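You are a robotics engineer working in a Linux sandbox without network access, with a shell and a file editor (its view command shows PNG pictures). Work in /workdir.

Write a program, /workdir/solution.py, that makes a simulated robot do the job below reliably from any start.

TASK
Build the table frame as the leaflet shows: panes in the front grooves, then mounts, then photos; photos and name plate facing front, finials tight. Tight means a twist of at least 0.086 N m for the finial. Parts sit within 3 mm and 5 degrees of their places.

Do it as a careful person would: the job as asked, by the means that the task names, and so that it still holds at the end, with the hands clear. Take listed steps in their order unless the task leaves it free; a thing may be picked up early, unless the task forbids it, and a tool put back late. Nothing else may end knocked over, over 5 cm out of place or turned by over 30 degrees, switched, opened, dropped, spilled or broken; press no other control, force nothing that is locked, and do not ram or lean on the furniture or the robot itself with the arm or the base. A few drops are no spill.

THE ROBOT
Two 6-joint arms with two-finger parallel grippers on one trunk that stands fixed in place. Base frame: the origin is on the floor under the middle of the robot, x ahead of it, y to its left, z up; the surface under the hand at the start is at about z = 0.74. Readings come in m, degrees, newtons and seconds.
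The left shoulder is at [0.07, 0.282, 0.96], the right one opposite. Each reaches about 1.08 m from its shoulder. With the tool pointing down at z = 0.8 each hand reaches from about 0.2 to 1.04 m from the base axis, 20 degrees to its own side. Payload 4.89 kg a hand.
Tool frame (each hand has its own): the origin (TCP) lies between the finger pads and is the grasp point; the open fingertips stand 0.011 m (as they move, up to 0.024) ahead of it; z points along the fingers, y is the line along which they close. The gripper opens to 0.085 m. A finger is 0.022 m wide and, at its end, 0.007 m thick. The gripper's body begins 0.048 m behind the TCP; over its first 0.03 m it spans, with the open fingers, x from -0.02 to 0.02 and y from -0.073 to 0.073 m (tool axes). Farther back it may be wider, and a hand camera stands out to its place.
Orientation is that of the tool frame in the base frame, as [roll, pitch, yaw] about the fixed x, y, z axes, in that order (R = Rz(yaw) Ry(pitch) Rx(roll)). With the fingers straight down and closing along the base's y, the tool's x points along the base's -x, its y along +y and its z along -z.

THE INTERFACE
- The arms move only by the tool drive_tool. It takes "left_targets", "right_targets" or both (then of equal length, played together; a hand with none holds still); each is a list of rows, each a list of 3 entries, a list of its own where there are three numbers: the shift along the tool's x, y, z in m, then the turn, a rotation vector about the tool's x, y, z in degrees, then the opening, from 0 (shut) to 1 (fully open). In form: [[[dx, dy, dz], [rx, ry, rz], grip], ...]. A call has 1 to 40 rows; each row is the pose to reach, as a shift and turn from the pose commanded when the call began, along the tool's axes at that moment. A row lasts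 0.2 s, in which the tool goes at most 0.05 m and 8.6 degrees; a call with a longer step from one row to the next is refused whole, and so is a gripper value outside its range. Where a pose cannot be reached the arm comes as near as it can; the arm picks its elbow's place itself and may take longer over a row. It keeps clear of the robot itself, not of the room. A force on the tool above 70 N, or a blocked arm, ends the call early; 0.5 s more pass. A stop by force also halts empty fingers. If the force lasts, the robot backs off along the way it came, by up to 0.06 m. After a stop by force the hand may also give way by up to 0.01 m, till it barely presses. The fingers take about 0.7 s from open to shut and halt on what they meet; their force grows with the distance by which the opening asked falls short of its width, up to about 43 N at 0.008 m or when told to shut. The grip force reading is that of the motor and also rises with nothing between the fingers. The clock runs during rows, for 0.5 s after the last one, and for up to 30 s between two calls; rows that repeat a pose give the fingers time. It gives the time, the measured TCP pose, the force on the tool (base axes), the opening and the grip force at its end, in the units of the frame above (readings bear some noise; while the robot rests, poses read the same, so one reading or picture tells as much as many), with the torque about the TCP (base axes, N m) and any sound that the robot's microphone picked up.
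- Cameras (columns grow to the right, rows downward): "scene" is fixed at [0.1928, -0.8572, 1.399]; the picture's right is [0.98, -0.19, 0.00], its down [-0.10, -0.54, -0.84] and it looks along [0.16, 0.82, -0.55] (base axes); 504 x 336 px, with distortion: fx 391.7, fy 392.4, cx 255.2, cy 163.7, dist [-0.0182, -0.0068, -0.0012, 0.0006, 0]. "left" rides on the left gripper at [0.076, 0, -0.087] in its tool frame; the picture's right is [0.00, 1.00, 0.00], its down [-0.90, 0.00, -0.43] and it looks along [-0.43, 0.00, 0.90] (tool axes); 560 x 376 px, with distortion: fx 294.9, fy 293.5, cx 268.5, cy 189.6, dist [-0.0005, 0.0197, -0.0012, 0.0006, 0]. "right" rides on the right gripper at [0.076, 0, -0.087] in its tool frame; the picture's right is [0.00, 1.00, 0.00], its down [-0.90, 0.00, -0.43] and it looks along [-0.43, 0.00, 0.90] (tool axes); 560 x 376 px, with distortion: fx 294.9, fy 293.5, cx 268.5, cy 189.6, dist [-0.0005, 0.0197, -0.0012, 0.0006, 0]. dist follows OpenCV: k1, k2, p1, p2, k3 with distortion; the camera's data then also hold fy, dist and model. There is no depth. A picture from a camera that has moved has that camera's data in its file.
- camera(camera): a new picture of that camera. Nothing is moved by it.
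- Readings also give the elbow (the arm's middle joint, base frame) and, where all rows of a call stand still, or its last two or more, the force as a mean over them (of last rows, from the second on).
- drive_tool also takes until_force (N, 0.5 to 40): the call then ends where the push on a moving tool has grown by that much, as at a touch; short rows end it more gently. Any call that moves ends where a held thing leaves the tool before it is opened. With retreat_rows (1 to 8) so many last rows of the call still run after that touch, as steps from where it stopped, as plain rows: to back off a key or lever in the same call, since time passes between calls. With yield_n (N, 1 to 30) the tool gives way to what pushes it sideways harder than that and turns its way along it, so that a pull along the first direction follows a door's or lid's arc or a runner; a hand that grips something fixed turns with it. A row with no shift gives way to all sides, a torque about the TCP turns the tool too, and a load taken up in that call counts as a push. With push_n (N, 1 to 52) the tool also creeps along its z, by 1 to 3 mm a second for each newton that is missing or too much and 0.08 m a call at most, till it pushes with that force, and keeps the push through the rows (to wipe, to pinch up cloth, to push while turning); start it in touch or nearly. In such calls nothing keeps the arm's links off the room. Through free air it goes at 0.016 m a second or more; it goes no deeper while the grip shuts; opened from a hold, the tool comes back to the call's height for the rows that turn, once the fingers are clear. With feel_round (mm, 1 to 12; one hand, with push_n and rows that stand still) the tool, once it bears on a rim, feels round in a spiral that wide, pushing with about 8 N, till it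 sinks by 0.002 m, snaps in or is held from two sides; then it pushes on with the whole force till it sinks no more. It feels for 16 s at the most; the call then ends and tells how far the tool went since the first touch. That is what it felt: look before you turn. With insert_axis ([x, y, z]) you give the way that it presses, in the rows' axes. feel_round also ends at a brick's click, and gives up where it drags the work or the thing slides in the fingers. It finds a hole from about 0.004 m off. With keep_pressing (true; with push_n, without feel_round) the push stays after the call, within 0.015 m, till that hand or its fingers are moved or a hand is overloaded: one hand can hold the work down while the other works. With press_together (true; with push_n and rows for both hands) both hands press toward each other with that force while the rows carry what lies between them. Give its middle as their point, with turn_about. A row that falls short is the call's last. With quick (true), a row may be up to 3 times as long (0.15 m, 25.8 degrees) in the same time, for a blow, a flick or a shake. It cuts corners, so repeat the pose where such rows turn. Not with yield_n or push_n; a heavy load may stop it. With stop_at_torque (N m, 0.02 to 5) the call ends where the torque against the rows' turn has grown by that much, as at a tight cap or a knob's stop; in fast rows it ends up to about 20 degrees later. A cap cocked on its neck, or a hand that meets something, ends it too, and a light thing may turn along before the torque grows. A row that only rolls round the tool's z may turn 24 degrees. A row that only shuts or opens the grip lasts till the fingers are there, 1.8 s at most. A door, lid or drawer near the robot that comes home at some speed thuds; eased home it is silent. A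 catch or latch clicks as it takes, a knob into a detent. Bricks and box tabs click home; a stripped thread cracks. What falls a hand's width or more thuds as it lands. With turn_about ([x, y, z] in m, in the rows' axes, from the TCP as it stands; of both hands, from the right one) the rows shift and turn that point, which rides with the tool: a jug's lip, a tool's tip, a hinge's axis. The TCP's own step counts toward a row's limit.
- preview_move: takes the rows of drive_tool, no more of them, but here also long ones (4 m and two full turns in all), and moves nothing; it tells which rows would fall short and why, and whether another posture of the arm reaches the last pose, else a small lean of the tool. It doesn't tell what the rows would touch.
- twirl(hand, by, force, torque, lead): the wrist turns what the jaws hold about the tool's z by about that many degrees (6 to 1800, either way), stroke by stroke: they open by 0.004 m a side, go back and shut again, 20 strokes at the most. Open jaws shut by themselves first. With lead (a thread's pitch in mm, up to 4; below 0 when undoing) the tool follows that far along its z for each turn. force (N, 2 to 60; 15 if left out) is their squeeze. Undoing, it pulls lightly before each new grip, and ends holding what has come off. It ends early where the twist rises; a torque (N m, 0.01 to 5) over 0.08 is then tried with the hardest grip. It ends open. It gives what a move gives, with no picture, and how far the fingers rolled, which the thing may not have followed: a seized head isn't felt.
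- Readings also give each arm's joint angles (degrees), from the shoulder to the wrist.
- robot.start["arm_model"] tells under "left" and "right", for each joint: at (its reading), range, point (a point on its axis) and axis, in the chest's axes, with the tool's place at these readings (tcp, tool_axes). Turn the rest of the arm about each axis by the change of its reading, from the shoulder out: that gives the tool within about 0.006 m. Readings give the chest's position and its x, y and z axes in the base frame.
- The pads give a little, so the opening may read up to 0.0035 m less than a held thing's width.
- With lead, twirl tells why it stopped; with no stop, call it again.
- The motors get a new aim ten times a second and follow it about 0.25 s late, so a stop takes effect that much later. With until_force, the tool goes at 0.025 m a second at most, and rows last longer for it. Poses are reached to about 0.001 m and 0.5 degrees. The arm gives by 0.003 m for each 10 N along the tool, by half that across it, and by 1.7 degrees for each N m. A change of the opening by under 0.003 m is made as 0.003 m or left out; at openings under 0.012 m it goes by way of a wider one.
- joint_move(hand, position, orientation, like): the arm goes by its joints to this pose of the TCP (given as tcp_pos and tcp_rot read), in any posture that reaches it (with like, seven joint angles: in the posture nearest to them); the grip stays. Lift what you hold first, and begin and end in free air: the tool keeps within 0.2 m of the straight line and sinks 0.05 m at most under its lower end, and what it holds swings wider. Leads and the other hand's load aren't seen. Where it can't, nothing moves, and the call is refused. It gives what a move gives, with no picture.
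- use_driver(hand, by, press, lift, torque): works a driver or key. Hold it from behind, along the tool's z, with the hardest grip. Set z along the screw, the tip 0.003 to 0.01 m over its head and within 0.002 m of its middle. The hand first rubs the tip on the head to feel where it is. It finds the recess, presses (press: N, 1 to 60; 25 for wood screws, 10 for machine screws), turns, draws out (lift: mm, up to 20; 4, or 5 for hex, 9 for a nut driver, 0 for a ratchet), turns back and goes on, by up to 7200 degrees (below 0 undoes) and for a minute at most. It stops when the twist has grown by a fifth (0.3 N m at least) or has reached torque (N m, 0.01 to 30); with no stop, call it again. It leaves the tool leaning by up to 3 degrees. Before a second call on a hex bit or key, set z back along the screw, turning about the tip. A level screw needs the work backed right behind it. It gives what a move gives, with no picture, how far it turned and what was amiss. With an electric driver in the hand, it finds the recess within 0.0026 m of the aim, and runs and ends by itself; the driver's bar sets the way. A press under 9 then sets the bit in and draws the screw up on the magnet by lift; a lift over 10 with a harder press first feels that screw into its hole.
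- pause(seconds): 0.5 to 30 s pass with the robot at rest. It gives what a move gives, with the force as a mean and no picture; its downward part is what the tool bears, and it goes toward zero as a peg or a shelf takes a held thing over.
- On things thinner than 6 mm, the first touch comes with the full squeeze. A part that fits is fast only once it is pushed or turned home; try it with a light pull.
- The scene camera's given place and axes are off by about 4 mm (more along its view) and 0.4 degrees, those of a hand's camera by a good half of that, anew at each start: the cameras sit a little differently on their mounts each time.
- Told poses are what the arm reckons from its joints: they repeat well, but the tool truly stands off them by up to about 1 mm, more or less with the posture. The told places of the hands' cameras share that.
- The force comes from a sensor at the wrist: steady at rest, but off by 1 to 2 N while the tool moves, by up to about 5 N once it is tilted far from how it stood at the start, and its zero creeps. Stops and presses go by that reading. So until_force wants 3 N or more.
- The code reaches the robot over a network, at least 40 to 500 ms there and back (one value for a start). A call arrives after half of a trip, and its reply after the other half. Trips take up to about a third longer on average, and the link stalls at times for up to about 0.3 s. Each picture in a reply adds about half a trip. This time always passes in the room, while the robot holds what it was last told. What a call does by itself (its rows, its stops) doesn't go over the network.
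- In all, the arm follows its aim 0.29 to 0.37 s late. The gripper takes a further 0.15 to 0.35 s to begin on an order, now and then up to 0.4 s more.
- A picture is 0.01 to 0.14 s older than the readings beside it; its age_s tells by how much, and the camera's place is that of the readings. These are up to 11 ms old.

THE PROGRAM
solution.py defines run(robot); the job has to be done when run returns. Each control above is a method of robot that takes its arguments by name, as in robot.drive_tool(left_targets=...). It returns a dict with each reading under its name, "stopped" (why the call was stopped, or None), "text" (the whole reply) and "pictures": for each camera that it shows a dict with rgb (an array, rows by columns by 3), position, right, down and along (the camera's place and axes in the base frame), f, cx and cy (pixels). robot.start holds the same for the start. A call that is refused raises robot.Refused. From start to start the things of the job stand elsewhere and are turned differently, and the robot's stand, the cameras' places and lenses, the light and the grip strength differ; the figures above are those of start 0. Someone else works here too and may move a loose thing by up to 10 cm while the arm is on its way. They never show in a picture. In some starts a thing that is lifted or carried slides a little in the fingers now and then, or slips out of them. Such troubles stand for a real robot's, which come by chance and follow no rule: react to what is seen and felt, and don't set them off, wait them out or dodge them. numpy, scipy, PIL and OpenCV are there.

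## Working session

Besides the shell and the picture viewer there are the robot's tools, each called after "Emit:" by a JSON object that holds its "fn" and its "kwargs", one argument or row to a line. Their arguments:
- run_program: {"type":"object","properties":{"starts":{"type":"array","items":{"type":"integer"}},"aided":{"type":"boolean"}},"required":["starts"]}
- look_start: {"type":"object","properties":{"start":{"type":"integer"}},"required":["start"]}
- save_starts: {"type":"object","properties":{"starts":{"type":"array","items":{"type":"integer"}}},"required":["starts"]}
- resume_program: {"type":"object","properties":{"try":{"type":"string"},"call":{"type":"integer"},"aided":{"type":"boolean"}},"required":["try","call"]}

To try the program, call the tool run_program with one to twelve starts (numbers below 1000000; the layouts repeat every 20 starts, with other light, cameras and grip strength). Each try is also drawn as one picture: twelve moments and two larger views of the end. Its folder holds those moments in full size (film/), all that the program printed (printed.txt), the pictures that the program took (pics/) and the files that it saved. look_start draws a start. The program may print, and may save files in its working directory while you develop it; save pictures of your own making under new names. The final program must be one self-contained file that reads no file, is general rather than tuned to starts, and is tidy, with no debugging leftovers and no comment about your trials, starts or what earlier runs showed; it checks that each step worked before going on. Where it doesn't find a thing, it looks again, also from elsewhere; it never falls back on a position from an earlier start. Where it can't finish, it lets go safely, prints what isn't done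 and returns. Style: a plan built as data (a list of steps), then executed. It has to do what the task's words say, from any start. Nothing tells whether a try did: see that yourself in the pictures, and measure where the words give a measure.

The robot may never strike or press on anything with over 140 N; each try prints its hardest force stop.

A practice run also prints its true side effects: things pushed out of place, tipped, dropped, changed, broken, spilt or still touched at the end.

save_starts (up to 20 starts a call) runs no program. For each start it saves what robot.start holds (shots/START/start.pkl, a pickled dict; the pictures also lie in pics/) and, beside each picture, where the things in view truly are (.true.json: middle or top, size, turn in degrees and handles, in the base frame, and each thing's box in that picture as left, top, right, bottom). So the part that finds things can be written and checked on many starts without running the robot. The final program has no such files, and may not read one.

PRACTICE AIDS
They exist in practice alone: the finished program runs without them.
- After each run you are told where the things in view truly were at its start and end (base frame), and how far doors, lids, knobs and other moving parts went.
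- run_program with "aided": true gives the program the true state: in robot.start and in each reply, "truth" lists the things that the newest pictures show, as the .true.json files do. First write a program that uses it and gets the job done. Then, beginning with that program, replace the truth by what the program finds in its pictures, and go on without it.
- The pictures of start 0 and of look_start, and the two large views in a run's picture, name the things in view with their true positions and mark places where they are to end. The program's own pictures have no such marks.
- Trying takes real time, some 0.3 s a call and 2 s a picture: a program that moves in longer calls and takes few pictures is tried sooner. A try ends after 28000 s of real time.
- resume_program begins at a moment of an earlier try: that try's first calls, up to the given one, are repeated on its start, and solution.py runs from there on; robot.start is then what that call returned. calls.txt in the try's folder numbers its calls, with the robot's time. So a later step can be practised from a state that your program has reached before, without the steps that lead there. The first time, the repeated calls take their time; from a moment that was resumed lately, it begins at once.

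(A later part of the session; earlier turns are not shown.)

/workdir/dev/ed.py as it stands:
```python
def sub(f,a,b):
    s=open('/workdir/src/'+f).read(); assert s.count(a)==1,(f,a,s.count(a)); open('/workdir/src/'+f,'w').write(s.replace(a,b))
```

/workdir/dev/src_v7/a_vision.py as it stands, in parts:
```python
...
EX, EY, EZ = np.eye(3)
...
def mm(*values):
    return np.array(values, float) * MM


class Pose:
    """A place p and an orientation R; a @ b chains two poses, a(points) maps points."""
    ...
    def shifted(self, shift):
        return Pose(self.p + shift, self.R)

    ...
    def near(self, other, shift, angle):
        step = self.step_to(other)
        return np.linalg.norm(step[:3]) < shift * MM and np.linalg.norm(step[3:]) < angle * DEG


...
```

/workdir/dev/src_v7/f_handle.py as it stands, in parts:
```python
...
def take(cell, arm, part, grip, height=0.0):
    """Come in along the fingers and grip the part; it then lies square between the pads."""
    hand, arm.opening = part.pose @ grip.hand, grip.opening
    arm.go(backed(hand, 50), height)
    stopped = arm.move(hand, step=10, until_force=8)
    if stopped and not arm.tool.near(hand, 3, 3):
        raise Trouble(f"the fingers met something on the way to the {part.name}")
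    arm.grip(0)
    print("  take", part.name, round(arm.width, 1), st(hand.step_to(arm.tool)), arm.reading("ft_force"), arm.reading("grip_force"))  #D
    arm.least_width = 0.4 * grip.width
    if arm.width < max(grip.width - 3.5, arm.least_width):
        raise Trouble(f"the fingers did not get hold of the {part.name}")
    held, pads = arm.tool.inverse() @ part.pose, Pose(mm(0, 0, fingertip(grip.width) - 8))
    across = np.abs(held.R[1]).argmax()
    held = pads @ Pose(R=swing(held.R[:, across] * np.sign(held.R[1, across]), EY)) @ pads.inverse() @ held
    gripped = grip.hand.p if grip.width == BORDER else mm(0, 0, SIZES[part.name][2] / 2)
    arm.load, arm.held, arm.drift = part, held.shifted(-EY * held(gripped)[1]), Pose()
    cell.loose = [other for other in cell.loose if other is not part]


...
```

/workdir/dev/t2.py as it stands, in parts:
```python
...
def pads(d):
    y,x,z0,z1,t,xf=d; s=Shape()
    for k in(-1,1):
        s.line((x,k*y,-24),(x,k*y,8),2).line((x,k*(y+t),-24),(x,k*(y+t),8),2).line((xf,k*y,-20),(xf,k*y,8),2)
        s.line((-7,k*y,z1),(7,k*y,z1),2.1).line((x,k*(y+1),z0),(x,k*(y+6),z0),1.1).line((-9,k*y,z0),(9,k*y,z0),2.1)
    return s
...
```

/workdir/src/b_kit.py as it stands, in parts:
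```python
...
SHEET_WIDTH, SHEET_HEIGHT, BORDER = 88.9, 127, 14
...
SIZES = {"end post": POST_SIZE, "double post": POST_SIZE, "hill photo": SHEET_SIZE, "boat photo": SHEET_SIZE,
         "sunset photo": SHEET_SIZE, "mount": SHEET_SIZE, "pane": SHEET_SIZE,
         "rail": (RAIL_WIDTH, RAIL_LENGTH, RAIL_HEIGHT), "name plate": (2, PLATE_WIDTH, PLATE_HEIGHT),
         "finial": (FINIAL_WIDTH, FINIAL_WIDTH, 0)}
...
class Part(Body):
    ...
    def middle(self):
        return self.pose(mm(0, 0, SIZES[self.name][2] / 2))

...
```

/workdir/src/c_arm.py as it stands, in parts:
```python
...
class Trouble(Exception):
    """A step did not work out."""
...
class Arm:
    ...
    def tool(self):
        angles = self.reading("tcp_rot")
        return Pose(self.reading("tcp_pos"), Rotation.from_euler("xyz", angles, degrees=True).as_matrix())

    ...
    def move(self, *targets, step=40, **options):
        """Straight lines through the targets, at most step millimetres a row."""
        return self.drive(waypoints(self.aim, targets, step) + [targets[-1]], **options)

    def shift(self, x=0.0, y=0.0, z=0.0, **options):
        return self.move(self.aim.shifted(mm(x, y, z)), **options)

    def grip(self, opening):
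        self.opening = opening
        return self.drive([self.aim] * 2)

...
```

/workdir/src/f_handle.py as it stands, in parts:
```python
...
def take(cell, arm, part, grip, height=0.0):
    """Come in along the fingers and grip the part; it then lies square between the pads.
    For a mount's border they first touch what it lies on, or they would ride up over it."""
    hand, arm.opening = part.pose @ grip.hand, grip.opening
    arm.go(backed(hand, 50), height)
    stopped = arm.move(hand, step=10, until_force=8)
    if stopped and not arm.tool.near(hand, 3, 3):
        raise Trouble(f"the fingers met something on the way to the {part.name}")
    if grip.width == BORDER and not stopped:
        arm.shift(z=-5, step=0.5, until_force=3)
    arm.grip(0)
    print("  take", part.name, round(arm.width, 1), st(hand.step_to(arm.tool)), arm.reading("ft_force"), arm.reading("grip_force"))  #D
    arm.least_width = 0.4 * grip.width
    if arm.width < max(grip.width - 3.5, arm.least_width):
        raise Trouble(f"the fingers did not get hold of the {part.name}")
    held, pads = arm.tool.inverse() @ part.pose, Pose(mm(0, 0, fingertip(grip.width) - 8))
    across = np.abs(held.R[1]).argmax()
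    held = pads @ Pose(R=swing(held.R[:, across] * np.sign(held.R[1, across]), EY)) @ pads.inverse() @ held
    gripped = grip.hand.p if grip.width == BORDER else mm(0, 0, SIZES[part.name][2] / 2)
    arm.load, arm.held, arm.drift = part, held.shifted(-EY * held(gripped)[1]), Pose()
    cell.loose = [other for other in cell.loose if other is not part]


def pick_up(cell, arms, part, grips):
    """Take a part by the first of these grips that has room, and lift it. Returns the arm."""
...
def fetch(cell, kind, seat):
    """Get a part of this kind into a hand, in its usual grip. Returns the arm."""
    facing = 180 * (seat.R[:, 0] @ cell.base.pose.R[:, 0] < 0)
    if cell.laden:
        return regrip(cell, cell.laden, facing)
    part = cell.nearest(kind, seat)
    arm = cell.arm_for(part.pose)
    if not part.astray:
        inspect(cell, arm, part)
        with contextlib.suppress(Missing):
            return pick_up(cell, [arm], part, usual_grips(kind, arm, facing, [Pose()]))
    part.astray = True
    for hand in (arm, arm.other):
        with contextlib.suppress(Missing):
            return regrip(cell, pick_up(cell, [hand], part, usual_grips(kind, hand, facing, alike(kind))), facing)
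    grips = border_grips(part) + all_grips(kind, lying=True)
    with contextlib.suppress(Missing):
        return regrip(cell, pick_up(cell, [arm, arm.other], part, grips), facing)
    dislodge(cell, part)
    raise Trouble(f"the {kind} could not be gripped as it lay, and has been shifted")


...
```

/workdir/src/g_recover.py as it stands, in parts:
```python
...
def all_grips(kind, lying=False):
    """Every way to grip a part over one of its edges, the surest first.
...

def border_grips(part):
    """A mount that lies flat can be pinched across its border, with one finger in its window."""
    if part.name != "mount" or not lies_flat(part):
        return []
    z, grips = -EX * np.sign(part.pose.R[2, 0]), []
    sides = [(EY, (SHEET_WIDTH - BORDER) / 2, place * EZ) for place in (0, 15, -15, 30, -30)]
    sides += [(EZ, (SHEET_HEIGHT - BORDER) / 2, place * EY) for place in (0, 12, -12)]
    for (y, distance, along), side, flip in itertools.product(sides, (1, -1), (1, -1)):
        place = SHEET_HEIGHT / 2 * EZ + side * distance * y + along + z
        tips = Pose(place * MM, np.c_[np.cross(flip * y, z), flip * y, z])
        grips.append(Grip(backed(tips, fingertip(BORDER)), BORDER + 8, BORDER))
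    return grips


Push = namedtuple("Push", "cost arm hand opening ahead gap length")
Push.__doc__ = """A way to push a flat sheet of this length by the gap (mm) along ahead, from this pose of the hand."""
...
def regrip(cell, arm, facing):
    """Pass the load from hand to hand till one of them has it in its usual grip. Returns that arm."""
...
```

```bash
cd /workdir && cp -r src dev/src_v8 && python3 - <<'P'
import sys,re
sys.path.insert(0,'dev')
from ed import sub
s=open('src/g_recover.py').read()
a=s.index('def border_grips'); b=s.index('Push = namedtuple')
open('src/g_recover.py','w').write(s[:a]+s[b:])
sub('f_handle.py','''    """Come in along the fingers and grip the part; it then lies square between the pads.
    For a mount's border they first touch what it lies on, or they would ride up over it."""''','''    """Come in along the fingers and grip the part; it then lies square between the pads."""''')
sub('f_handle.py','''    stopped = arm.move(hand, step=10, until_force=8)
    if stopped and not arm.tool.near(hand, 3, 3):
        raise Trouble(f"the fingers met something on the way to the {part.name}")
    if grip.width == BORDER and not stopped:
        arm.shift(z=-5, step=0.5, until_force=3)
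''','''    if arm.move(hand, step=10, until_force=8) and not arm.tool.near(hand, 3, 3):
        raise Trouble(f"the fingers met something on the way to the {part.name}")
''')
sub('f_handle.py','''    gripped = grip.hand.p if grip.width == BORDER else mm(0, 0, SIZES[part.name][2] / 2)
    arm.load, arm.held, arm.drift = part, held.shifted(-EY * held(gripped)[1]), Pose()
''','''    middle = held(mm(0, 0, SIZES[part.name][2] / 2))
    arm.load, arm.held, arm.drift = part, held.shifted(-EY * middle[1]), Pose()
''')
sub('f_handle.py','''    grips = border_grips(part) + all_grips(kind, lying=True)
    with contextlib.suppress(Missing):
        return regrip(cell, pick_up(cell, [arm, arm.other], part, grips), facing)
''','''    with contextlib.suppress(Missing):
        return regrip(cell, pick_up(cell, [arm, arm.other], part, all_grips(kind, lying=True)), facing)
''')
P
grep -n BORDER src/*.py; cat src/0_head.py src/b_kit.py src/c_arm.py
```

```text
src/b_kit.py:8:SHEET_WIDTH, SHEET_HEIGHT, BORDER = 88.9, 127, 14
src/b_kit.py:49:    half, top, border = SHEET_WIDTH / 2, SHEET_HEIGHT, BORDER
"""Build the table frame for three photos, in the leaflet's order: posts, photos (back grooves), mounts
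(middle grooves), panes (front grooves), top rail, finials and name plate.

The hand cameras find the base and the parts by laying edge models of them on the pictures. One hand carries a
part while the other watches it; it is felt into its seat, let go and checked there. A part that slips or is
moved is looked for again, picked up as it lies and passed from hand to hand till it is the right way round.
The steps are the list PLAN at the end of the file.
"""


# ---------------------------------------------------------------- the kit (mm; x to the back, y to the left)

BASE_HEIGHT = 30
POST_PITCH, POST_DEPTH, POST_HEIGHT, TENON, STUD = 101.2, 22.4, 128, 20, 18
GROOVE_PITCH = 6.6
SHEET_WIDTH, SHEET_HEIGHT, BORDER = 88.9, 127, 14
RAIL_WIDTH, RAIL_LENGTH, RAIL_HEIGHT = 26, 336, 12
SLOT_X, SLOT_DEPTH, SLOT_LEAN, PLATE_WIDTH, PLATE_HEIGHT = -28, 9, 9, 70, 29.5
FINIAL_WIDTH, FINIAL_WAIST, FINIAL_HEIGHT = 21, 15.7, 26
POST_Y = [POST_PITCH * (1.5 - i) for i in range(4)]


def base_shape():
    """Origin in the middle of the top face."""
    shape = Shape().rectangle(0, 0, 0, 40, 180, 5).block((-40, -180, -BASE_HEIGHT), (40, 180, 0))
    for y in POST_Y:
        shape.rectangle(0, y, 0, 6.55, 6.55, 1.7)
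    return shape.rectangle(SLOT_X, 0, 0, 1.65, 35.6, 4)


def post_shape(double):
    """Origin at the shoulder above the tenon. An end post has its grooves toward -y."""
    half = POST_DEPTH / 2
    walls = [-half] + [GROOVE_PITCH * i + side for i in (-1, 0, 1) for side in (-2, 2)] + [half]
    comb = [(-half, -10)]
    for a, b in zip(walls[1:-1:2], walls[2::2]):
        comb += [(a, -10), (a, -5), (b, -5), (b, -10)]
    comb.append((half, -10))
    back = [(-x, -y) for x, y in comb] if double else [(half, 10), (-half, 10)]
    shape = Shape().prism(comb + back, 0, POST_HEIGHT, 1.6, 6.5)
    for a, b in zip(walls[::2], walls[1::2]):
        shape.block((a, -10, 0), (b, 10, POST_HEIGHT))
    shape.block((-half, -5, 0), (half, 5 if double else 10, POST_HEIGHT))
    shape.solid_box(6, 6, -TENON, 0, 2)
    return shape.block((-3, -3, POST_HEIGHT), (3, 3, POST_HEIGHT + STUD))


def photo_shape():
    return Shape().solid_box(1.45, SHEET_WIDTH / 2, 0, SHEET_HEIGHT, 2.5)


def pane_shape():
    return Shape(clear=True).solid_box(1.4, SHEET_WIDTH / 2, 0, SHEET_HEIGHT, 2.5)


def mount_shape():
    half, top, border = SHEET_WIDTH / 2, SHEET_HEIGHT, BORDER
    shape = Shape().box(1.4, half, 0, top, 2.5)
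    for x in (-1.4, 1.4):
        shape.loop([(x, border - half, border), (x, half - border, border),
                    (x, half - border, top - border), (x, border - half, top - border)], 4)
    for side in (-1, 1):
        shape.block((-1.4, side * half, 0), (1.4, side * (half - border), top))
    return shape.block((-1.4, -half, 0), (1.4, half, border)).block((-1.4, -half, top - border), (1.4, half, top))


def rail_shape():
    shape = Shape().solid_box(RAIL_WIDTH / 2, RAIL_LENGTH / 2, 0, RAIL_HEIGHT, 4)
    for y in POST_Y:
        shape.circle((0, y, RAIL_HEIGHT), 3.8, 20)
    return shape


def plate_shape():
    return Shape().solid_box(1, PLATE_WIDTH / 2, 0, PLATE_HEIGHT, 1.5)


def finial_shape():
    """Origin in the middle of the waist, where it is widest."""
    profile = [(0, 7.6), (8, 7.6), (12, 10.5), (19.4, 10.5), (24, 6.5), (FINIAL_HEIGHT, 0)]
    return TurnedShape([(z - FINIAL_WAIST, radius) for z, radius in profile])


SHAPES = {"end post": post_shape(False), "double post": post_shape(True), "hill photo": photo_shape(),
          "boat photo": photo_shape(), "sunset photo": photo_shape(), "mount": mount_shape(), "pane": pane_shape(),
          "rail": rail_shape(), "name plate": plate_shape(), "finial": finial_shape()}
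POST_SIZE, SHEET_SIZE = (POST_DEPTH, 20, POST_HEIGHT), (2.6, SHEET_WIDTH, SHEET_HEIGHT)
SIZES = {"end post": POST_SIZE, "double post": POST_SIZE, "hill photo": SHEET_SIZE, "boat photo": SHEET_SIZE,
         "sunset photo": SHEET_SIZE, "mount": SHEET_SIZE, "pane": SHEET_SIZE,
         "rail": (RAIL_WIDTH, RAIL_LENGTH, RAIL_HEIGHT), "name plate": (2, PLATE_WIDTH, PLATE_HEIGHT),
         "finial": (FINIAL_WIDTH, FINIAL_WIDTH, 0)}


def ways_round(kind):
    """The poses, in a part's own axes, in which it fills much the same box."""
    middle = Pose(mm(0, 0, SIZES[kind][2] / 2))
    yaws = (0, 180, 90, 270) if kind.endswith("post") else (0, 180)
    return [middle @ Pose(R=turn(EZ, yaw) @ turn(EX, roll)) @ middle.inverse() for roll in (0, 180) for yaw in yaws]


class Part(Body):
    """A part of the kit; home is where it was found. One that has fallen is astray and may lie in any way;
    sureness is then how clearly it has been seen which way round it is."""

    def __init__(self, kind, pose):
        super().__init__(kind, SHAPES[kind], pose)
        self.home, self.astray, self.sureness = pose, False, np.inf

    @property
    def middle(self):
        return self.pose(mm(0, 0, SIZES[self.name][2] / 2))

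    def encloses(self, point):
        return (np.abs((point - self.middle) @ self.pose.R) < mm(*SIZES[self.name]) / 2 + 2.2 * MM).all()


def jig_shape():
    """The stops round the two ends of the base."""
    shape = Shape()
    for side in (-1, 1):
        shape.block((-48, 146 * side, -BASE_HEIGHT), (48, 174 * side, -10))
        shape.block((-34, 180 * side, -BASE_HEIGHT), (34, 188 * side, -10))
    return shape


def holder_shape(kind):
    """What a post, a sheet or the plate stands in, in that part's axes."""
    if kind.endswith("post"):
        return Shape().block((-16, -16, -TENON), (16, 16, -2))
    inner, outer, height = (15, 33, 8) if kind == "name plate" else (22, 45, 18)
    return Shape().block((-10, inner, 0), (10, outer, height)).block((-10, -inner, 0), (10, -outer, height))


def outline_shape(half_x, half_y, low, high):
    """The few edges by which an upright thing is first looked for."""
    shape = Shape().rectangle(0, 0, high, half_x, half_y, half_y / 4)
    for x, y in itertools.product((-half_x, half_x), (-half_y, half_y)):
        shape.line((x, y, low), (x, y, high), (high - low) / 5)
    return shape


# ---------------------------------------------------------------- the gripper (mm, tool axes)

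FULL_OPENING = 85
CAMERA = Pose(mm(75.6, 0, -86.55), turn(EY, -25.5) @ turn(EZ, 90))


def fingertip(opening):
    """How far the fingertips stand ahead of the TCP: they swing forward as they shut."""
    return np.sqrt(57 ** 2 - (opening / 2 - 3.5) ** 2) - 31.5 - 1.4 * (1 - opening / FULL_OPENING) + 0.9


def gripper_shape(opening):
    """What the gripper may hide in a picture."""
    tip, half = fingertip(opening), opening / 2
    shape = Shape().block((-38, -43, -300), (38, 43, -62)).block((60, -22, -125), (95, 22, -98))
    for side in (-1, 1):
        shape.block((-12, side * (half - 0.3), tip + 1), (12, side * (half + 15), tip - 40))
        shape.block((-20, side * half, tip - 36), (20, side * (half + 35), -90))
        shape.block((-12, side * half, tip - 45), (12, side * 75, -90))
    return shape


@functools.lru_cache
def hand_shape(opening):
    """The room that the gripper and its camera take up."""
    tip, half = fingertip(opening), opening / 2
    shape = Shape().block((-38, -45, -130), (38, 45, -62))
    shape.block((38, -24, -125), (98, 24, -72)).block((-58, -24, -130), (-38, 24, -82))
    for side in (-1, 1):
        shape.block((-11, side * half, tip - 8), (11, side * (half + 7.5), tip))
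        shape.block((-11, side * half, tip - 20), (11, side * (half + 12), tip - 8))
        shape.block((-14, side * half, tip - 38), (14, side * (half + 16), tip - 20))
        shape.block((-20, side * min(half, 8), -60), (20, side * min(half + 32, 73), tip - 38))
        shape.block((-20, 0, -75), (20, side * max(half + 32, 60), -45))
        shape.block((-20, 0, -100), (20, side * (64 + 0.22 * half), -62))
    return shape


def jaws_shape(opening):
    """The space between the fingers."""
    return Shape().block((-11, -opening / 2, fingertip(opening) - 38), (11, opening / 2, fingertip(opening)))


def open_pads_shape():
    """The edges of the open fingers that their own camera sees."""
    shape = Shape()
    for side in (-1, 1):
        for x, y in ((11.2, 43.96), (11.2, 49.03), (-10.85, 42.6)):
            shape.line((x, side * y, -24), (x, side * y, 6), 2)
        shape.line((-7, side * 42.6, 10.9), (7, side * 42.6, 10.9), 2)
        shape.line((11.2, side * 45, -26.7), (11.2, side * 48.6, -26.7), 1)
    return shape


# ---------------------------------------------------------------- the arms

SHOULDER = mm(60, 420, 960)
UPPER_ARM, FOREARM, WRIST_OFFSET, WRIST_LINK, HAND_LENGTH, LINK_RADIUS = mm(425, 392, 130, 100, 242, 62)
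TWIST_LIMIT, CROSSING_LIMIT = 168, 250 * MM
TRUNK_CORNER, TRUNK_RADIUS = mm(70, 282), 200 * MM
WALL_LIMITS = mm(730, 535)

Posture = namedtuple("Posture", "links twist span in_reach")


class Trouble(Exception):
    """A step did not work out."""


class Missing(Exception):
    """A part cannot be found or reached, so trying again is of no use."""


def pointing(yaw=0.0, lean=0.0):
    """Fingers down, the camera looking along yaw; lean tips the fingers forward, away from the camera."""
    return turn(EZ, yaw) @ np.diag([-1.0, 1.0, -1.0]) @ turn(EY, -lean)


def backed(hand, distance):
    """The hand drawn back along its fingers by so many millimetres."""
    return hand @ Pose(mm(0, 0, -distance))


def waypoints(start, targets, step):
    """Poses along straight lines from the start through the targets, at most step millimetres apart."""
    poses = []
    for last, target in zip([start, *targets], targets):
        change = last.step_to(target)
        rows = int(max(np.linalg.norm(change[:3]) / (step * MM), np.linalg.norm(change[3:]) / (8 * DEG))) + 1
        poses += [last.nudged(change * (i + 1) / rows) for i in range(rows)]
    return poses


class Arm:
    """One arm and its load: held is the load's pose in the hand, drift the arm's own error where it is now."""

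    def __init__(self, cell, name):
        self.cell, self.name = cell, name
        self.side = 1 if name == "left" else -1
        self.mount = Body("mount", None, Pose())
        self.aim = self.tool
        self.opening = FULL_OPENING
        self.load, self.held, self.drift, self.least_width = None, None, Pose(), 0.0

    def reading(self, key):
        return np.array(self.cell.readings[f"{self.name}_{key}"], float)

    @property
    def other(self):
        return self.cell.arms[-self.side]

    @property
    def tool(self):
        angles = self.reading("tcp_rot")
        return Pose(self.reading("tcp_pos"), Rotation.from_euler("xyz", angles, degrees=True).as_matrix())

    @property
    def width(self):
        return float(self.reading("gripper_width")) / MM

    @property
    def gripper(self):
        return Body("gripper", gripper_shape(self.width), self.tool)

    def hand_for(self, pose):
        """The pose of the hand that puts its load at this pose."""
        return self.drift.inverse() @ pose @ self.held.inverse()

    @property
    def load_pose(self):
        return self.drift @ self.tool @ self.held

    def azimuth(self, wrist):
        """The direction of the arm's plane with the wrist at this place."""
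        x, y = wrist[0] - SHOULDER[0], wrist[1] - SHOULDER[1] * self.side
        return (np.arctan2(y, x) + self.side * np.arcsin(min(WRIST_OFFSET / np.hypot(x, y), 1))) / DEG

    def posture(self, hand):
        """Points along the forearm and wrist, and the angle of the last joint, at this pose of the hand."""
        wrist = hand.p - HAND_LENGTH * hand.R[:, 2]
        normal = turn(EZ, self.azimuth(wrist))[:, 1]
        outward = unit(np.cross(hand.R[:, 2], normal))
        bend = wrist - WRIST_LINK * outward
        end, shoulder = bend + self.side * WRIST_OFFSET * normal, SHOULDER * (1, self.side, 1)
        span = np.linalg.norm(end - shoulder)
        along = (UPPER_ARM ** 2 - FOREARM ** 2 + span ** 2) / (2 * span)
        up = np.sqrt(max(UPPER_ARM ** 2 - along ** 2, 0))
        elbow = shoulder + (along * (end - shoulder) + up * np.cross(end - shoulder, normal)) / span
        chain = [(elbow + end) / 2, end, bend, wrist, (wrist + hand.p) / 2]
        twist = np.arctan2(-outward @ hand.R[:, 1], -outward @ hand.R[:, 0]) / DEG
        links = np.linspace(chain[:-1], chain[1:], 4).reshape(-1, 3)
        in_reach = (0.16 < span < 0.8 and abs(twist) < TWIST_LIMIT and abs(hand.R[:, 2] @ normal) < 0.93
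                    and max(-self.side * point[1] for point in (wrist, hand.p)) < CROSSING_LIMIT
                    and (np.vstack([links, hand(CAMERA.p)])[:, :2] < WALL_LIMITS).all()
                    and cdist(links[:, :2], [TRUNK_CORNER * (1, -self.side)]).min() > TRUNK_RADIUS)
        return Posture(links, twist, span, in_reach)

    def drawn_in(self, hand):
        """The pose, moved toward the shoulder as far as the arm's length needs."""
        inward = unit((SHOULDER * (1, self.side, 1) - hand.p) * (1, 1, 0))
        poses = (hand.shifted(inward * distance * MM) for distance in range(0, 300, 10))
        return next((pose for pose in poses if self.posture(pose).span < 0.8), hand)

    def room(self, hand, opening, obstacles, floor):
        """How far (mm) hand and arm stay from the obstacles and the floor's level; below 0 if out of reach."""
        shape, (links, _, _, in_reach) = hand_shape(opening), self.posture(hand)
        middles, halves = shape.blocks.mean(axis=1), np.ptp(shape.blocks, axis=1) / 2
        lowest = min((hand(middles)[:, 2] - halves @ np.abs(hand.R[2])).min(), links[:, 2].min() - LINK_RADIUS)
        if lowest < floor or not in_reach:
            return -1.0
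        close = obstacles.data[obstacles.query_ball_point(hand(mm(20, 0, -55)), 0.125)]
        by_links = obstacles.query(links, distance_upper_bound=0.1)[0].min() - LINK_RADIUS
        return min(shape.distance(hand.inverse()(close)), lowest - floor, by_links) / MM

    def call(self, control, **arguments):
        reply = self.cell.readings = getattr(self.cell.robot, control)(**arguments)
        for arm in (self, self.other):
            if arm.load and arm.opening == 0 and arm.width < arm.least_width:
                part = arm.load
                self.cell.lose(part, arm.load_pose)
                raise Trouble(f"the {part.name} slipped out of the fingers")
        return reply

    def rows(self, poses):
        steps = [self.aim.step_to(pose) for pose in poses]
        return {f"{self.name}_targets": [[s[:3].tolist(), (s[3:] / DEG).tolist(), self.opening / FULL_OPENING]
                                         for s in steps]}

    def drive(self, poses, **options):
        """Run through these poses, one a row. Returns why it stopped early, or None."""
        for first in range(0, len(poses), 40):
            batch = poses[first:first + 40]
            reply = self.call("drive_tool", **self.rows(batch), **options)
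            if reply["stopped"] or "out of reach" in reply["text"]:
                self.aim = self.tool
                return reply["stopped"] or "out of reach"
            self.aim = batch[-1]
        return None

    def move(self, *targets, step=40, **options):
        """Straight lines through the targets, at most step millimetres a row."""
        return self.drive(waypoints(self.aim, targets, step) + [targets[-1]], **options)

    def shift(self, x=0.0, y=0.0, z=0.0, **options):
        return self.move(self.aim.shifted(mm(x, y, z)), **options)

    def grip(self, opening):
        self.opening = opening
        return self.drive([self.aim] * 2)

    def route(self, target, height):
        """Up to the height, across and down. Wide turns are made fingers down, so the wrist stays off its stop."""
        ends = [self.tool, target]
        top = max(height, *(pose.p[2] for pose in ends))
        first, last = (pose.at_height(top) for pose in ends)
        twists = [self.posture(pose).twist for pose in (first, last)]
        stations = int(max(np.ptp(twists), np.linalg.norm(first.step_to(last)[3:]) / DEG) / 110)
        ways = [first] if top - ends[0].p[2] > 2 * MM else []
        for *place, twist in np.linspace([*first.p, twists[0]], [*last.p, twists[1]], stations + 2)[1:-1]:
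            ways.append(Pose(place, pointing(self.azimuth(place) + twist)))
        ways += [last] if top - target.p[2] > 2 * MM else []
        return [self.drawn_in(pose) for pose in ways] + [target]

    def go(self, target, height=0.0):
        """Move in free air."""
        self.aim = self.tool
        stopped = self.move(*self.route(target, height))
        if self.tool.near(target, 25, 5) and not self.tool.near(target, 3, 1.5):
            self.aim = self.tool
            stopped = self.move(target)
        if not self.tool.near(target, 5, 2):
            raise Trouble(f"the {self.name} arm did not get where it was sent ({stopped or 'it fell short'})")

    def look(self):
        data = self.cell.robot.camera(camera=self.name)["pictures"][self.name]
        picture = Picture(data, self.mount, [self.gripper, self.other.gripper])
        picture.told.p = self.tool.p + picture.told.R @ CAMERA.R.T @ CAMERA.p
        return picture
```

```bash
cd /workdir && cat src/d_find.py
```

```text
# ---------------------------------------------------------------- finding things

def level_grid(x_range, y_range, z, spacing):
    xs, ys = (np.arange(low, high, spacing * MM) for low, high in (x_range, y_range))
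    return np.stack(np.broadcast_arrays(xs[:, None], ys[None, :], z), axis=-1)


def tint(colours, first, second):
    """By what share of the brightness one colour channel (0 red, 1 green, 2 blue) exceeds another."""
    return (colours[..., first] - colours[..., second]) / (colours.sum(axis=-1) + 10)


def find_board(pictures, width, length, z, others=()):
    """The pose at which a dark red board of this size (mm), with its top near z, stands out best."""
    spacing, rim = 2, 12
    points = level_grid((0.1, 0.9), (-0.6, 0.6), z, spacing)
    total, views = np.zeros(points.shape[:2], np.float32), np.zeros(points.shape[:2], np.float32)
    for picture in pictures:
        seen = picture.sees(points.reshape(-1, 3), others).reshape(views.shape)
        total += seen * np.clip(tint(picture.colours(points), 0, 1), 0, 0.1)
        views += seen
    red = np.where(views > 0, total / np.maximum(views, 1), 0.05).astype(np.float32)
    reach = round((length / 2 + 2 * rim) / spacing)
    offsets = np.stack(np.mgrid[-reach:reach + 1, -reach:reach + 1], axis=-1) * spacing
    best = (-1, None)
    for yaw in np.arange(-45, 45.1, 1.5):
        beyond = (np.abs(offsets @ turn(EZ, yaw)[:2, :2]) - (width / 2, length / 2)).max(axis=-1)
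        inside, ring = beyond < 0, (beyond > 0) & (beyond < rim)
        score = cv2.filter2D(red, -1, (inside / inside.sum() - ring / ring.sum()).astype(np.float32))
        if score.max() > best[0]:
            best = score.max(), Pose(points[np.unravel_index(score.argmax(), score.shape)], turn(EZ, yaw))
    return best[1] if best[0] > 0.03 else None


def calibrate(bodies, pictures):
    """Fit the camera mounts to the open fingers in the pictures and to the bodies, seen from several sides."""
    free = {body: spread([3, 3, 3 if body.name == "base" else 0.7], [0.001, 0.001, 1]) for body in bodies}
    for picture in pictures:
        picture.slack.pose = Pose()
        free.update({picture.mount: spread(3, 0.4), picture.slack: spread(0.4, 0.04)})
    views, fingers = [], []
    for i, picture in enumerate({picture.mount: picture for picture in pictures}.values()):
        aside = Pose((0, 10 * i, 10))
        view, pads = copy.copy(picture), Body("pads", open_pads_shape(), aside)
        view.told, view.screens, view.slack = aside @ CAMERA, [], Body("slack", None, Pose())
        search(pads, [view], grid(x=(6, 0.5), y=(6, 0.5), z=(7, 1)))
        view.mount.pose = view.mount.pose.shifted(CAMERA.R.T @ (aside.p - pads.pose.p))
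        pads.pose, free[pads] = aside, spread(0.15, [0.001, 0.001, 0.3])
        views.append(view)
        fingers.append(pads)
    search(bodies[0], pictures, grid(x=(6, 1.5), y=(6, 1.5), z=(9, 3), yaw=(1, 0.5)), blur=1.5)
    reaches = (3.5, 2.5, 1.8, 1.2, 0.9, 0.8) if len(bodies) == 1 else (1.2, 0.9, 0.8)
    return fit(pictures + views, bodies + fingers, free, reaches=reaches)[bodies[0]]


def scan(shape, pictures, spots, R, blur=1.6):
    """For each of the spots, how clearly the shape's edges show if it stands there."""
    points = spots.reshape(-1, 1, 3) + shape.points @ R.T
    return edge_scores(pictures, points, shape.tangents @ R.T, blur).reshape(spots.shape[:-1])


def peaks(score, spots, apart, least):
    """The spots of the local maxima above least, best first; apart is their least distance in cells."""
    found = (score == ndimage.maximum_filter(score, 2 * np.array(apart) + 1)) & (score > least)
    return spots[found][np.argsort(-score[found])]


def refine(body, pictures, others=(), reach=4, yaw=6):
    """Settle an upright thing on its edges nearby. Returns the share of them that was found."""
    search(body, pictures, grid(x=(reach, 1), y=(reach, 1), yaw=(yaw, yaw / 4)), others, blur=1.3)
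    search(body, pictures, grid(x=(2, 0.4), y=(1.5, 0.75), yaw=(0.4 * yaw, yaw / 10)), others, blur=0.8)
    return fit(pictures, [body], {body: spread([2, 2, 0.2], [0.01, 0.01, 2])}, others, reaches=(1.2, 0.9, 0.8))[body]


def colour_at(pictures, body, points):
    """The median colour of these points of a body (mm, its own axes) over all views of them."""
    world = body.pose(np.array(points, float) * MM)
    seen = np.vstack([picture.colours(world)[picture.sees(world, [body])] for picture in pictures])
    return np.median(seen, axis=0) if len(seen) else np.ones(3)


def is_brass(colours):
    return (tint(colours, 1, 2) > 0.17) & (tint(colours, 0, 1) < 0.17)


def lacks_brass(pictures, part):
    """Whether this is meant to be the plate but has the wrong colour; its empty holder shows much the same edges."""
    face = [(x, y, z) for x in (-1, 1) for y in range(-30, 31, 6) for z in (12, 26)]
    return part.name == "name plate" and tint(colour_at(pictures, part, face), 1, 2) < 0.11


def sheet_kind(pictures, sheet):
    """Which sheet this is, by its top edge and by what its front shows; a mount shows nothing of its own."""
    across = (-30, -24, -18, -12, 12, 18, 24, 30)
    edge, sky, ground = (colour_at(pictures, sheet, [(x, y, z) for y in across for z in heights])
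                         for x, heights in ((0, [SHEET_HEIGHT]), (-1.5, [118, 122]), (-1.5, [25, 40, 55])))
    tests = {"boat photo": tint(sky, 2, 0) > 0.15,
             "sunset photo": tint(sky, 0, 1) > 0.17,
             "pane": tint(edge, 1, 0) > 0.04,
             "hill photo": min(tint(ground, 1, 0), tint(ground, 1, 2)) > 0.075}
    return next((kind for kind, passed in tests.items() if passed), "mount")


def find_sheets(pictures, spots, R):
    found = []
    score = scan(outline_shape(1.4, SHEET_WIDTH / 2, 25, SHEET_HEIGHT), pictures, spots, R)
    for spot in peaks(score, spots, (8, 20), 0.3)[:12]:
        sheet = Body("sheet", photo_shape(), Pose(spot, R))
        refine(sheet, pictures)
        sheet = Part(sheet_kind(pictures, sheet), sheet.pose)
        found.append((refine(sheet, pictures, reach=2, yaw=3), sheet))
    return [(share, sheet) for share, sheet in found if share > (0.52 if sheet.name == "mount" else 0.4)]


def settle_post(pictures, pose):
    """The post that stands at about this pose, known by its brass stud and its grooves, and the share of its edges."""
    post = Body("post", post_shape(True), pose)
    refine(post, pictures)
    post.shape = Shape()
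    if not is_brass(colour_at(pictures, post, [(0, 0, POST_HEIGHT + z) for z in (6, 10, 14)])):
        return 0.0, None
    right, web, left = (colour_at(pictures, post, [(x * GROOVE_PITCH, y, POST_HEIGHT) for x in (-1, 1)]).sum()
                        for y in (-7.5, 0, 7.5))
    kind = "double post" if max(left, right) < 0.72 * web else "end post"
    post = Part(kind, post.pose @ Pose(R=turn(EZ, 180 if kind == "end post" and left < right else 0)))
    return refine(post, pictures), post


def find_posts(pictures, spots, R):
    """The upright posts. One that shows badly when taken to stand square is tried in all other directions."""
    found = []
    score = scan(outline_shape(POST_DEPTH / 2, 10, 35, TENON + POST_HEIGHT), pictures, spots, R)
    for spot in peaks(score, spots, (8, 8), 0.3)[:10]:
        tried = [settle_post(pictures, Pose(spot + mm(0, 0, TENON), R))]
        if 0 < tried[0][0] < 0.6:
            tried += [settle_post(pictures, tried[0][1].pose @ Pose(R=turn(EZ, yaw))) for yaw in range(15, 180, 15)]
        found.append(max(tried, key=lambda pair: pair[0]))
    return [(share, post) for share, post in found if share > 0.52]


def find_rail(pictures, level, others):
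    pose = find_board(pictures, RAIL_WIDTH, RAIL_LENGTH, level + RAIL_HEIGHT * MM, others)
    if pose is None:
        return []
    rail = Part("rail", pose.shifted(mm(0, 0, -RAIL_HEIGHT)))
    search(rail, pictures, grid(x=(4, 1), y=(14, 1), yaw=(1.5, 0.5)), others, blur=1.5)
    share = refine(rail, pictures, others, yaw=2)
    return [(share, rail)] if share > 0.5 else []


def find_plate(pictures, spots, R):
    found = []
    score = scan(outline_shape(1, PLATE_WIDTH / 2, 15, PLATE_HEIGHT), pictures, spots, R, blur=1.2)
    for spot in peaks(score, spots, (8, 14), 0.2)[:8]:
        plate = Part("name plate", Pose(spot, R))
        share = refine(plate, pictures)
        if share > 0.5 and not lacks_brass(pictures, plate):
            found.append((share, plate))
    return found


def settle_finial(pictures, spot):
    """A finial on the level of this spot: on its foot, on its head, or lying in whichever direction fits best."""
    poses = [Pose(spot + mm(0, 0, FINIAL_WAIST)), Pose(spot + mm(0, 0, FINIAL_HEIGHT - FINIAL_WAIST), turn(EY, 180))]
    poses += [Pose(spot + mm(0, 0, FINIAL_WIDTH / 2), turn(EZ, yaw) @ turn(EY, 90)) for yaw in range(0, 360, 20)]
    tried = []
    for pose in poses:
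        finial = Part("finial", pose)
        shifts = grid(x=(7, 1), y=(7, 1))
        shifts[:, :3] = shifts[:, :3] @ pose.R
        tried.append((search(finial, pictures, shifts), finial))
    settled = []
    for _, finial in [*tried[:2], max(tried[2:], key=lambda pair: pair[0])]:
        lying = abs(finial.pose.R[2, 2]) < 0.5
        freedom = spread([0.3, 2, 2], [10, 0.01, 0.01]) if lying else spread([2, 2, 0.3], 0.01)
        settled.append((fit(pictures, [finial], {finial: freedom}, reaches=(2, 1.5, 1.2, 0.9, 0.8))[finial], finial))
    return max(settled, key=lambda pair: pair[0])


def find_finials(pictures, spots, others=()):
    brass, views = np.zeros(spots.shape[:-1]), np.zeros(spots.shape[:-1])
    middles = spots + mm(0, 0, 13)
    for picture in pictures:
        seen = picture.sees(middles.reshape(-1, 3), others).reshape(views.shape)
        brass += seen * is_brass(picture.colours(middles))
        views += seen
    score = ndimage.gaussian_filter(brass / np.maximum(views, 3), 2)
    found = [settle_finial(pictures, spot) for spot in peaks(score, spots, (5, 5), 0.66)[:8]]
    return distinct([(share, finial) for share, finial in found if share > 0.42])


def off_the_plate(finials, parts):
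    """Those of the finds that are not just a patch of the name plate, which is brass too."""
    plates = [part for part in parts if part.name == "name plate"]
    return [(share, finial) for share, finial in finials
            if all(plate.shape.distance(plate.own([finial.pose.p])) > 8 * MM for plate in plates)]


def distinct(found):
    """Of finds at the same place, the best."""
    kept = []
    for share, part in sorted(found, key=lambda pair: -pair[0]):
        if all(np.linalg.norm((part.pose.p - other.pose.p)[:2]) > 15 * MM for _, other in kept):
            kept.append((share, part))
    return kept


# ---------------------------------------------------------------- finding a part that may lie in any way

def new_lines(pictures, earlier, low, high, known):
    """The edges between the corners low and high that neither the earlier pictures nor known bodies account for."""
    lines = space_lines(pictures)
    lines = lines[((lines > low) & (lines < high)).all(axis=(1, 2))]
    merits = line_scores(pictures, lines) - np.maximum(line_scores(earlier, lines), 0.15)
    accounted = cKDTree(np.vstack([body.bulk for body in known]))
    kept, covered = [], np.full((1, 3), np.inf)
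    for line in lines[np.argsort(-merits)[:(merits > 0.1).sum()]]:
        points = np.linspace(*line, int(np.linalg.norm(line[1] - line[0]) / (2 * MM)) + 2)
        new = (accounted.query(points)[0] > 3 * MM) & (cdist(points, covered).min(axis=1) > 2 * MM)
        if len(points) > 10 and new.mean() > 0.5:
            kept.append(line)
            covered = np.vstack([covered, points])
    return kept


def box_outline(size):
    half = size / MM / 2
    return Shape().box(half[0], half[1], -half[2], half[2], half.max() / 3)


def boxes_on_line(pictures, line, size):
    """Poses (with scores) of a box of this size (m; origin in its middle) that has one edge on the line.

    The box is first rolled about the line, by the edges parallel to it, and then slid along it."""
    length, found = np.linalg.norm(line[1] - line[0]), []
    outline, long_axes = box_outline(size), np.flatnonzero(size > max(length - 6 * MM, 28 * MM))
    for axis, (start, end) in itertools.product(long_axes, (line, line[::-1])):
        own, along = np.eye(3)[axis], unit(end - start)
        corner = size * (1 - own) / 2
        angles = np.arange(0, 2 * np.pi, min(1.2 * MM / np.linalg.norm(corner), 0.1))
        turns = Rotation.from_rotvec(np.outer(angles, along)).as_matrix() @ swing(own, along)
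        parallel = outline.points[np.abs(outline.tangents[:, axis]) > 0.5] * (1 + own * (length / size[axis] - 1))
        score = edge_scores(pictures, (start + end) / 2 + (parallel + corner) @ turns.transpose(0, 2, 1), along, 1.2)
        slack = max(size[axis] - length, 0) / 2 + 3 * MM
        for R in peaks(score, turns, 3, 0.15)[:3]:
            spots = (start + end) / 2 + R @ corner + np.outer(np.arange(-slack, slack, 2 * MM), along)
            slid = scan(outline, pictures, spots, R, 1.2)
            found.append((slid.max(), Pose(spots[slid.argmax()], R)))
    return found


def likeness(pictures, part):
    """How well the pictures agree with the way round that a part is taken to lie: by its print, else by its edges."""
    if part.name.endswith("photo"):
        face, across, light, dark = -1.5, range(-36, 37, 8), (95, 105, 115), (12, 22, 32)
    elif part.name == "name plate":
        face, across, light, dark = -1.1, range(-28, 29), (8.5, 25.5), (19, 21)
    else:
        return fit(pictures, [part], {part: spread(0.7, 0.5)}, reaches=(1.2, 0.8))[part]
    levels = []
    for heights in (light, dark):
        world = part.pose(mm(*((face, y, z) for y in across for z in heights)))
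        seen = np.vstack([picture.colours(world)[picture.sees(world, [part])] for picture in pictures])
        if len(seen) < 15:
            return 0.0
        levels.append(seen.mean() + 5)
    return np.log(levels[0] / levels[1])


def misfits(kind):
    """The searches for a part that may be off its seat: too high, leaning in its slot, or aside with its post."""
    leaning = Pose(mm(0, 0, -SLOT_DEPTH / 2)).own_steps(grid(pitch=(SLOT_LEAN, SLOT_LEAN)))
    special = {"name plate": [(leaning, 0.03)], "finial": [(grid(x=(2, 0.5), y=(2, 0.5), z=(1, 0.5)), 0.05)]}
    return [(grid(z=(24, 0.5)), 0.05), *special.get(kind, [])]


def too_faint(part, share, least):
    """Whether too few of a part's edges were found. A finial shows least, for it shines and has only an outline."""
    return share < least * (0.72 if part.name == "finial" else 1)


def levelled(part, pictures, levels, known):
    """A thin part's tilt is hard to see, so it lies flat on one of these levels if its edges fit about as well so."""
    thickness, reaches = SIZES[part.name][0] * MM, (2.5, 1.5, 1, 0.8)
    tried = [(fit(pictures, [part], {part: spread(1, 1)}, known, reaches[2:])[part] - 0.1, part)]
    for level in levels:
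        if thickness < 4 * MM and np.abs(part.bulk[:, 2] - level).max() < 14 * MM:
            flat = Part(part.name, Pose(R=swing(part.pose.R[:, 0] * np.sign(part.pose.R[2, 0]), EZ) @ part.pose.R))
            flat.pose = flat.pose.shifted((*part.middle[:2], level + thickness / 2) - flat.middle)
            tried.append((fit(pictures, [flat], {flat: spread([0.01, 3, 3], [3, 0.01, 0.01])}, known, reaches)[flat], flat))
    print("  levelled", np.round([t[0] for t in tried], 2), [np.round((np.percentile(t[1].bulk[:, 2], [0, 100]) - levels[0]) / MM) for t in tried])  #D
    return max(tried, key=lambda pair: pair[0])[1]


def own_share(pictures, part, known):
    """The share of a part's edges that the pictures show, leaving out those that lie on a known body's."""
    found, total = 0, 1
    for picture in pictures:
        pixels, normals = picture.edge_pixels([part], known)
        theirs, their_normals = picture.edge_pixels(known, known)
        across = normals @ theirs.T - (normals * pixels).sum(axis=1, keepdims=True)
        parallel = np.abs(normals @ their_normals.T) > 0.95
        own = ~(parallel & (np.abs(across) < 1.3) & (cdist(pixels, theirs) < 5)).any(axis=1)
        if own.any():
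            offset, strength = picture.nearest_edges(pixels[own], normals[own], 0.8)
            found, total = found + strength[np.abs(offset) < 0.9].sum(), total + own.sum()
    return found / total


def evidence(pictures, earlier, part, known):
    """How surely the pictures show the part where the earlier ones did not; about 1 or more if it is there."""
    outline, middle = box_outline(mm(*SIZES[part.name])), Pose(part.middle, part.pose.R)
    now, before = (edge_scores(views, middle(outline.points)[None], outline.tangents @ middle.R.T, 1.2)[0]
                   for views in (pictures, earlier))
    score = own_share(pictures, part, known) + now - before - lacks_brass(pictures, part)
    if part.name.endswith("post"):
        skin = part.bulk[::3]
        colours = np.vstack([picture.colours(skin)[picture.sees(skin, [part, *known])] for picture in pictures])
        score -= max(0.9 - (tint(colours, 0, 1) > 0.03).sum() / max(len(colours), 1), 0)
    return score


def locate(kind, pictures, earlier, low, high, known, could_rest):
    """A part of this kind that lies between the corners low and high and did not earlier, or None."""
    def taken(point):
        return any(body.encloses(point) for body in known if isinstance(body, Part))

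    size, middle, is_post = mm(*SIZES[kind]), Pose(mm(0, 0, SIZES[kind][2] / 2)), kind.endswith("post")
    lines = new_lines(pictures, earlier, low, high, known)[:80]
    boxes = [box for line in lines for box in boxes_on_line(pictures, line, size)]
    solid = Shape().solid_box(SIZES[kind][0] / 2, SIZES[kind][1] / 2, 0, SIZES[kind][2], 5).bulk - middle.p
    tried, found = [], []
    for _, box in sorted(boxes, key=lambda pair: -pair[0]):
        if len(tried) == 12 or taken(box.p) or any(np.linalg.norm(box.p - place) < 4 * MM for place in tried):
            continue
        if could_rest(box(solid), (25 if is_post else 7) * MM):
            tried.append(box.p)
            parts = [Part(kind, box @ middle.inverse() @ way) for way in (ways_round(kind) if is_post else [Pose()])]
            shares = [fit(pictures, [part], {part: spread(3, 3)}, known, (2.5, 1.5, 1, 0.8))[part] for part in parts]
            best = parts[np.argmax(shares)]
            if not taken(best.middle):
                found.append((evidence(pictures, earlier, best, known), best))
    score, part = max(found, key=lambda pair: pair[0], default=(0, None))
    print("  locate", kind, len(lines), np.round(sorted(f[0] for f in found)[::-1][:6], 2), part and pp(part.pose))  #D
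    return part if score > 0.88 else None
```

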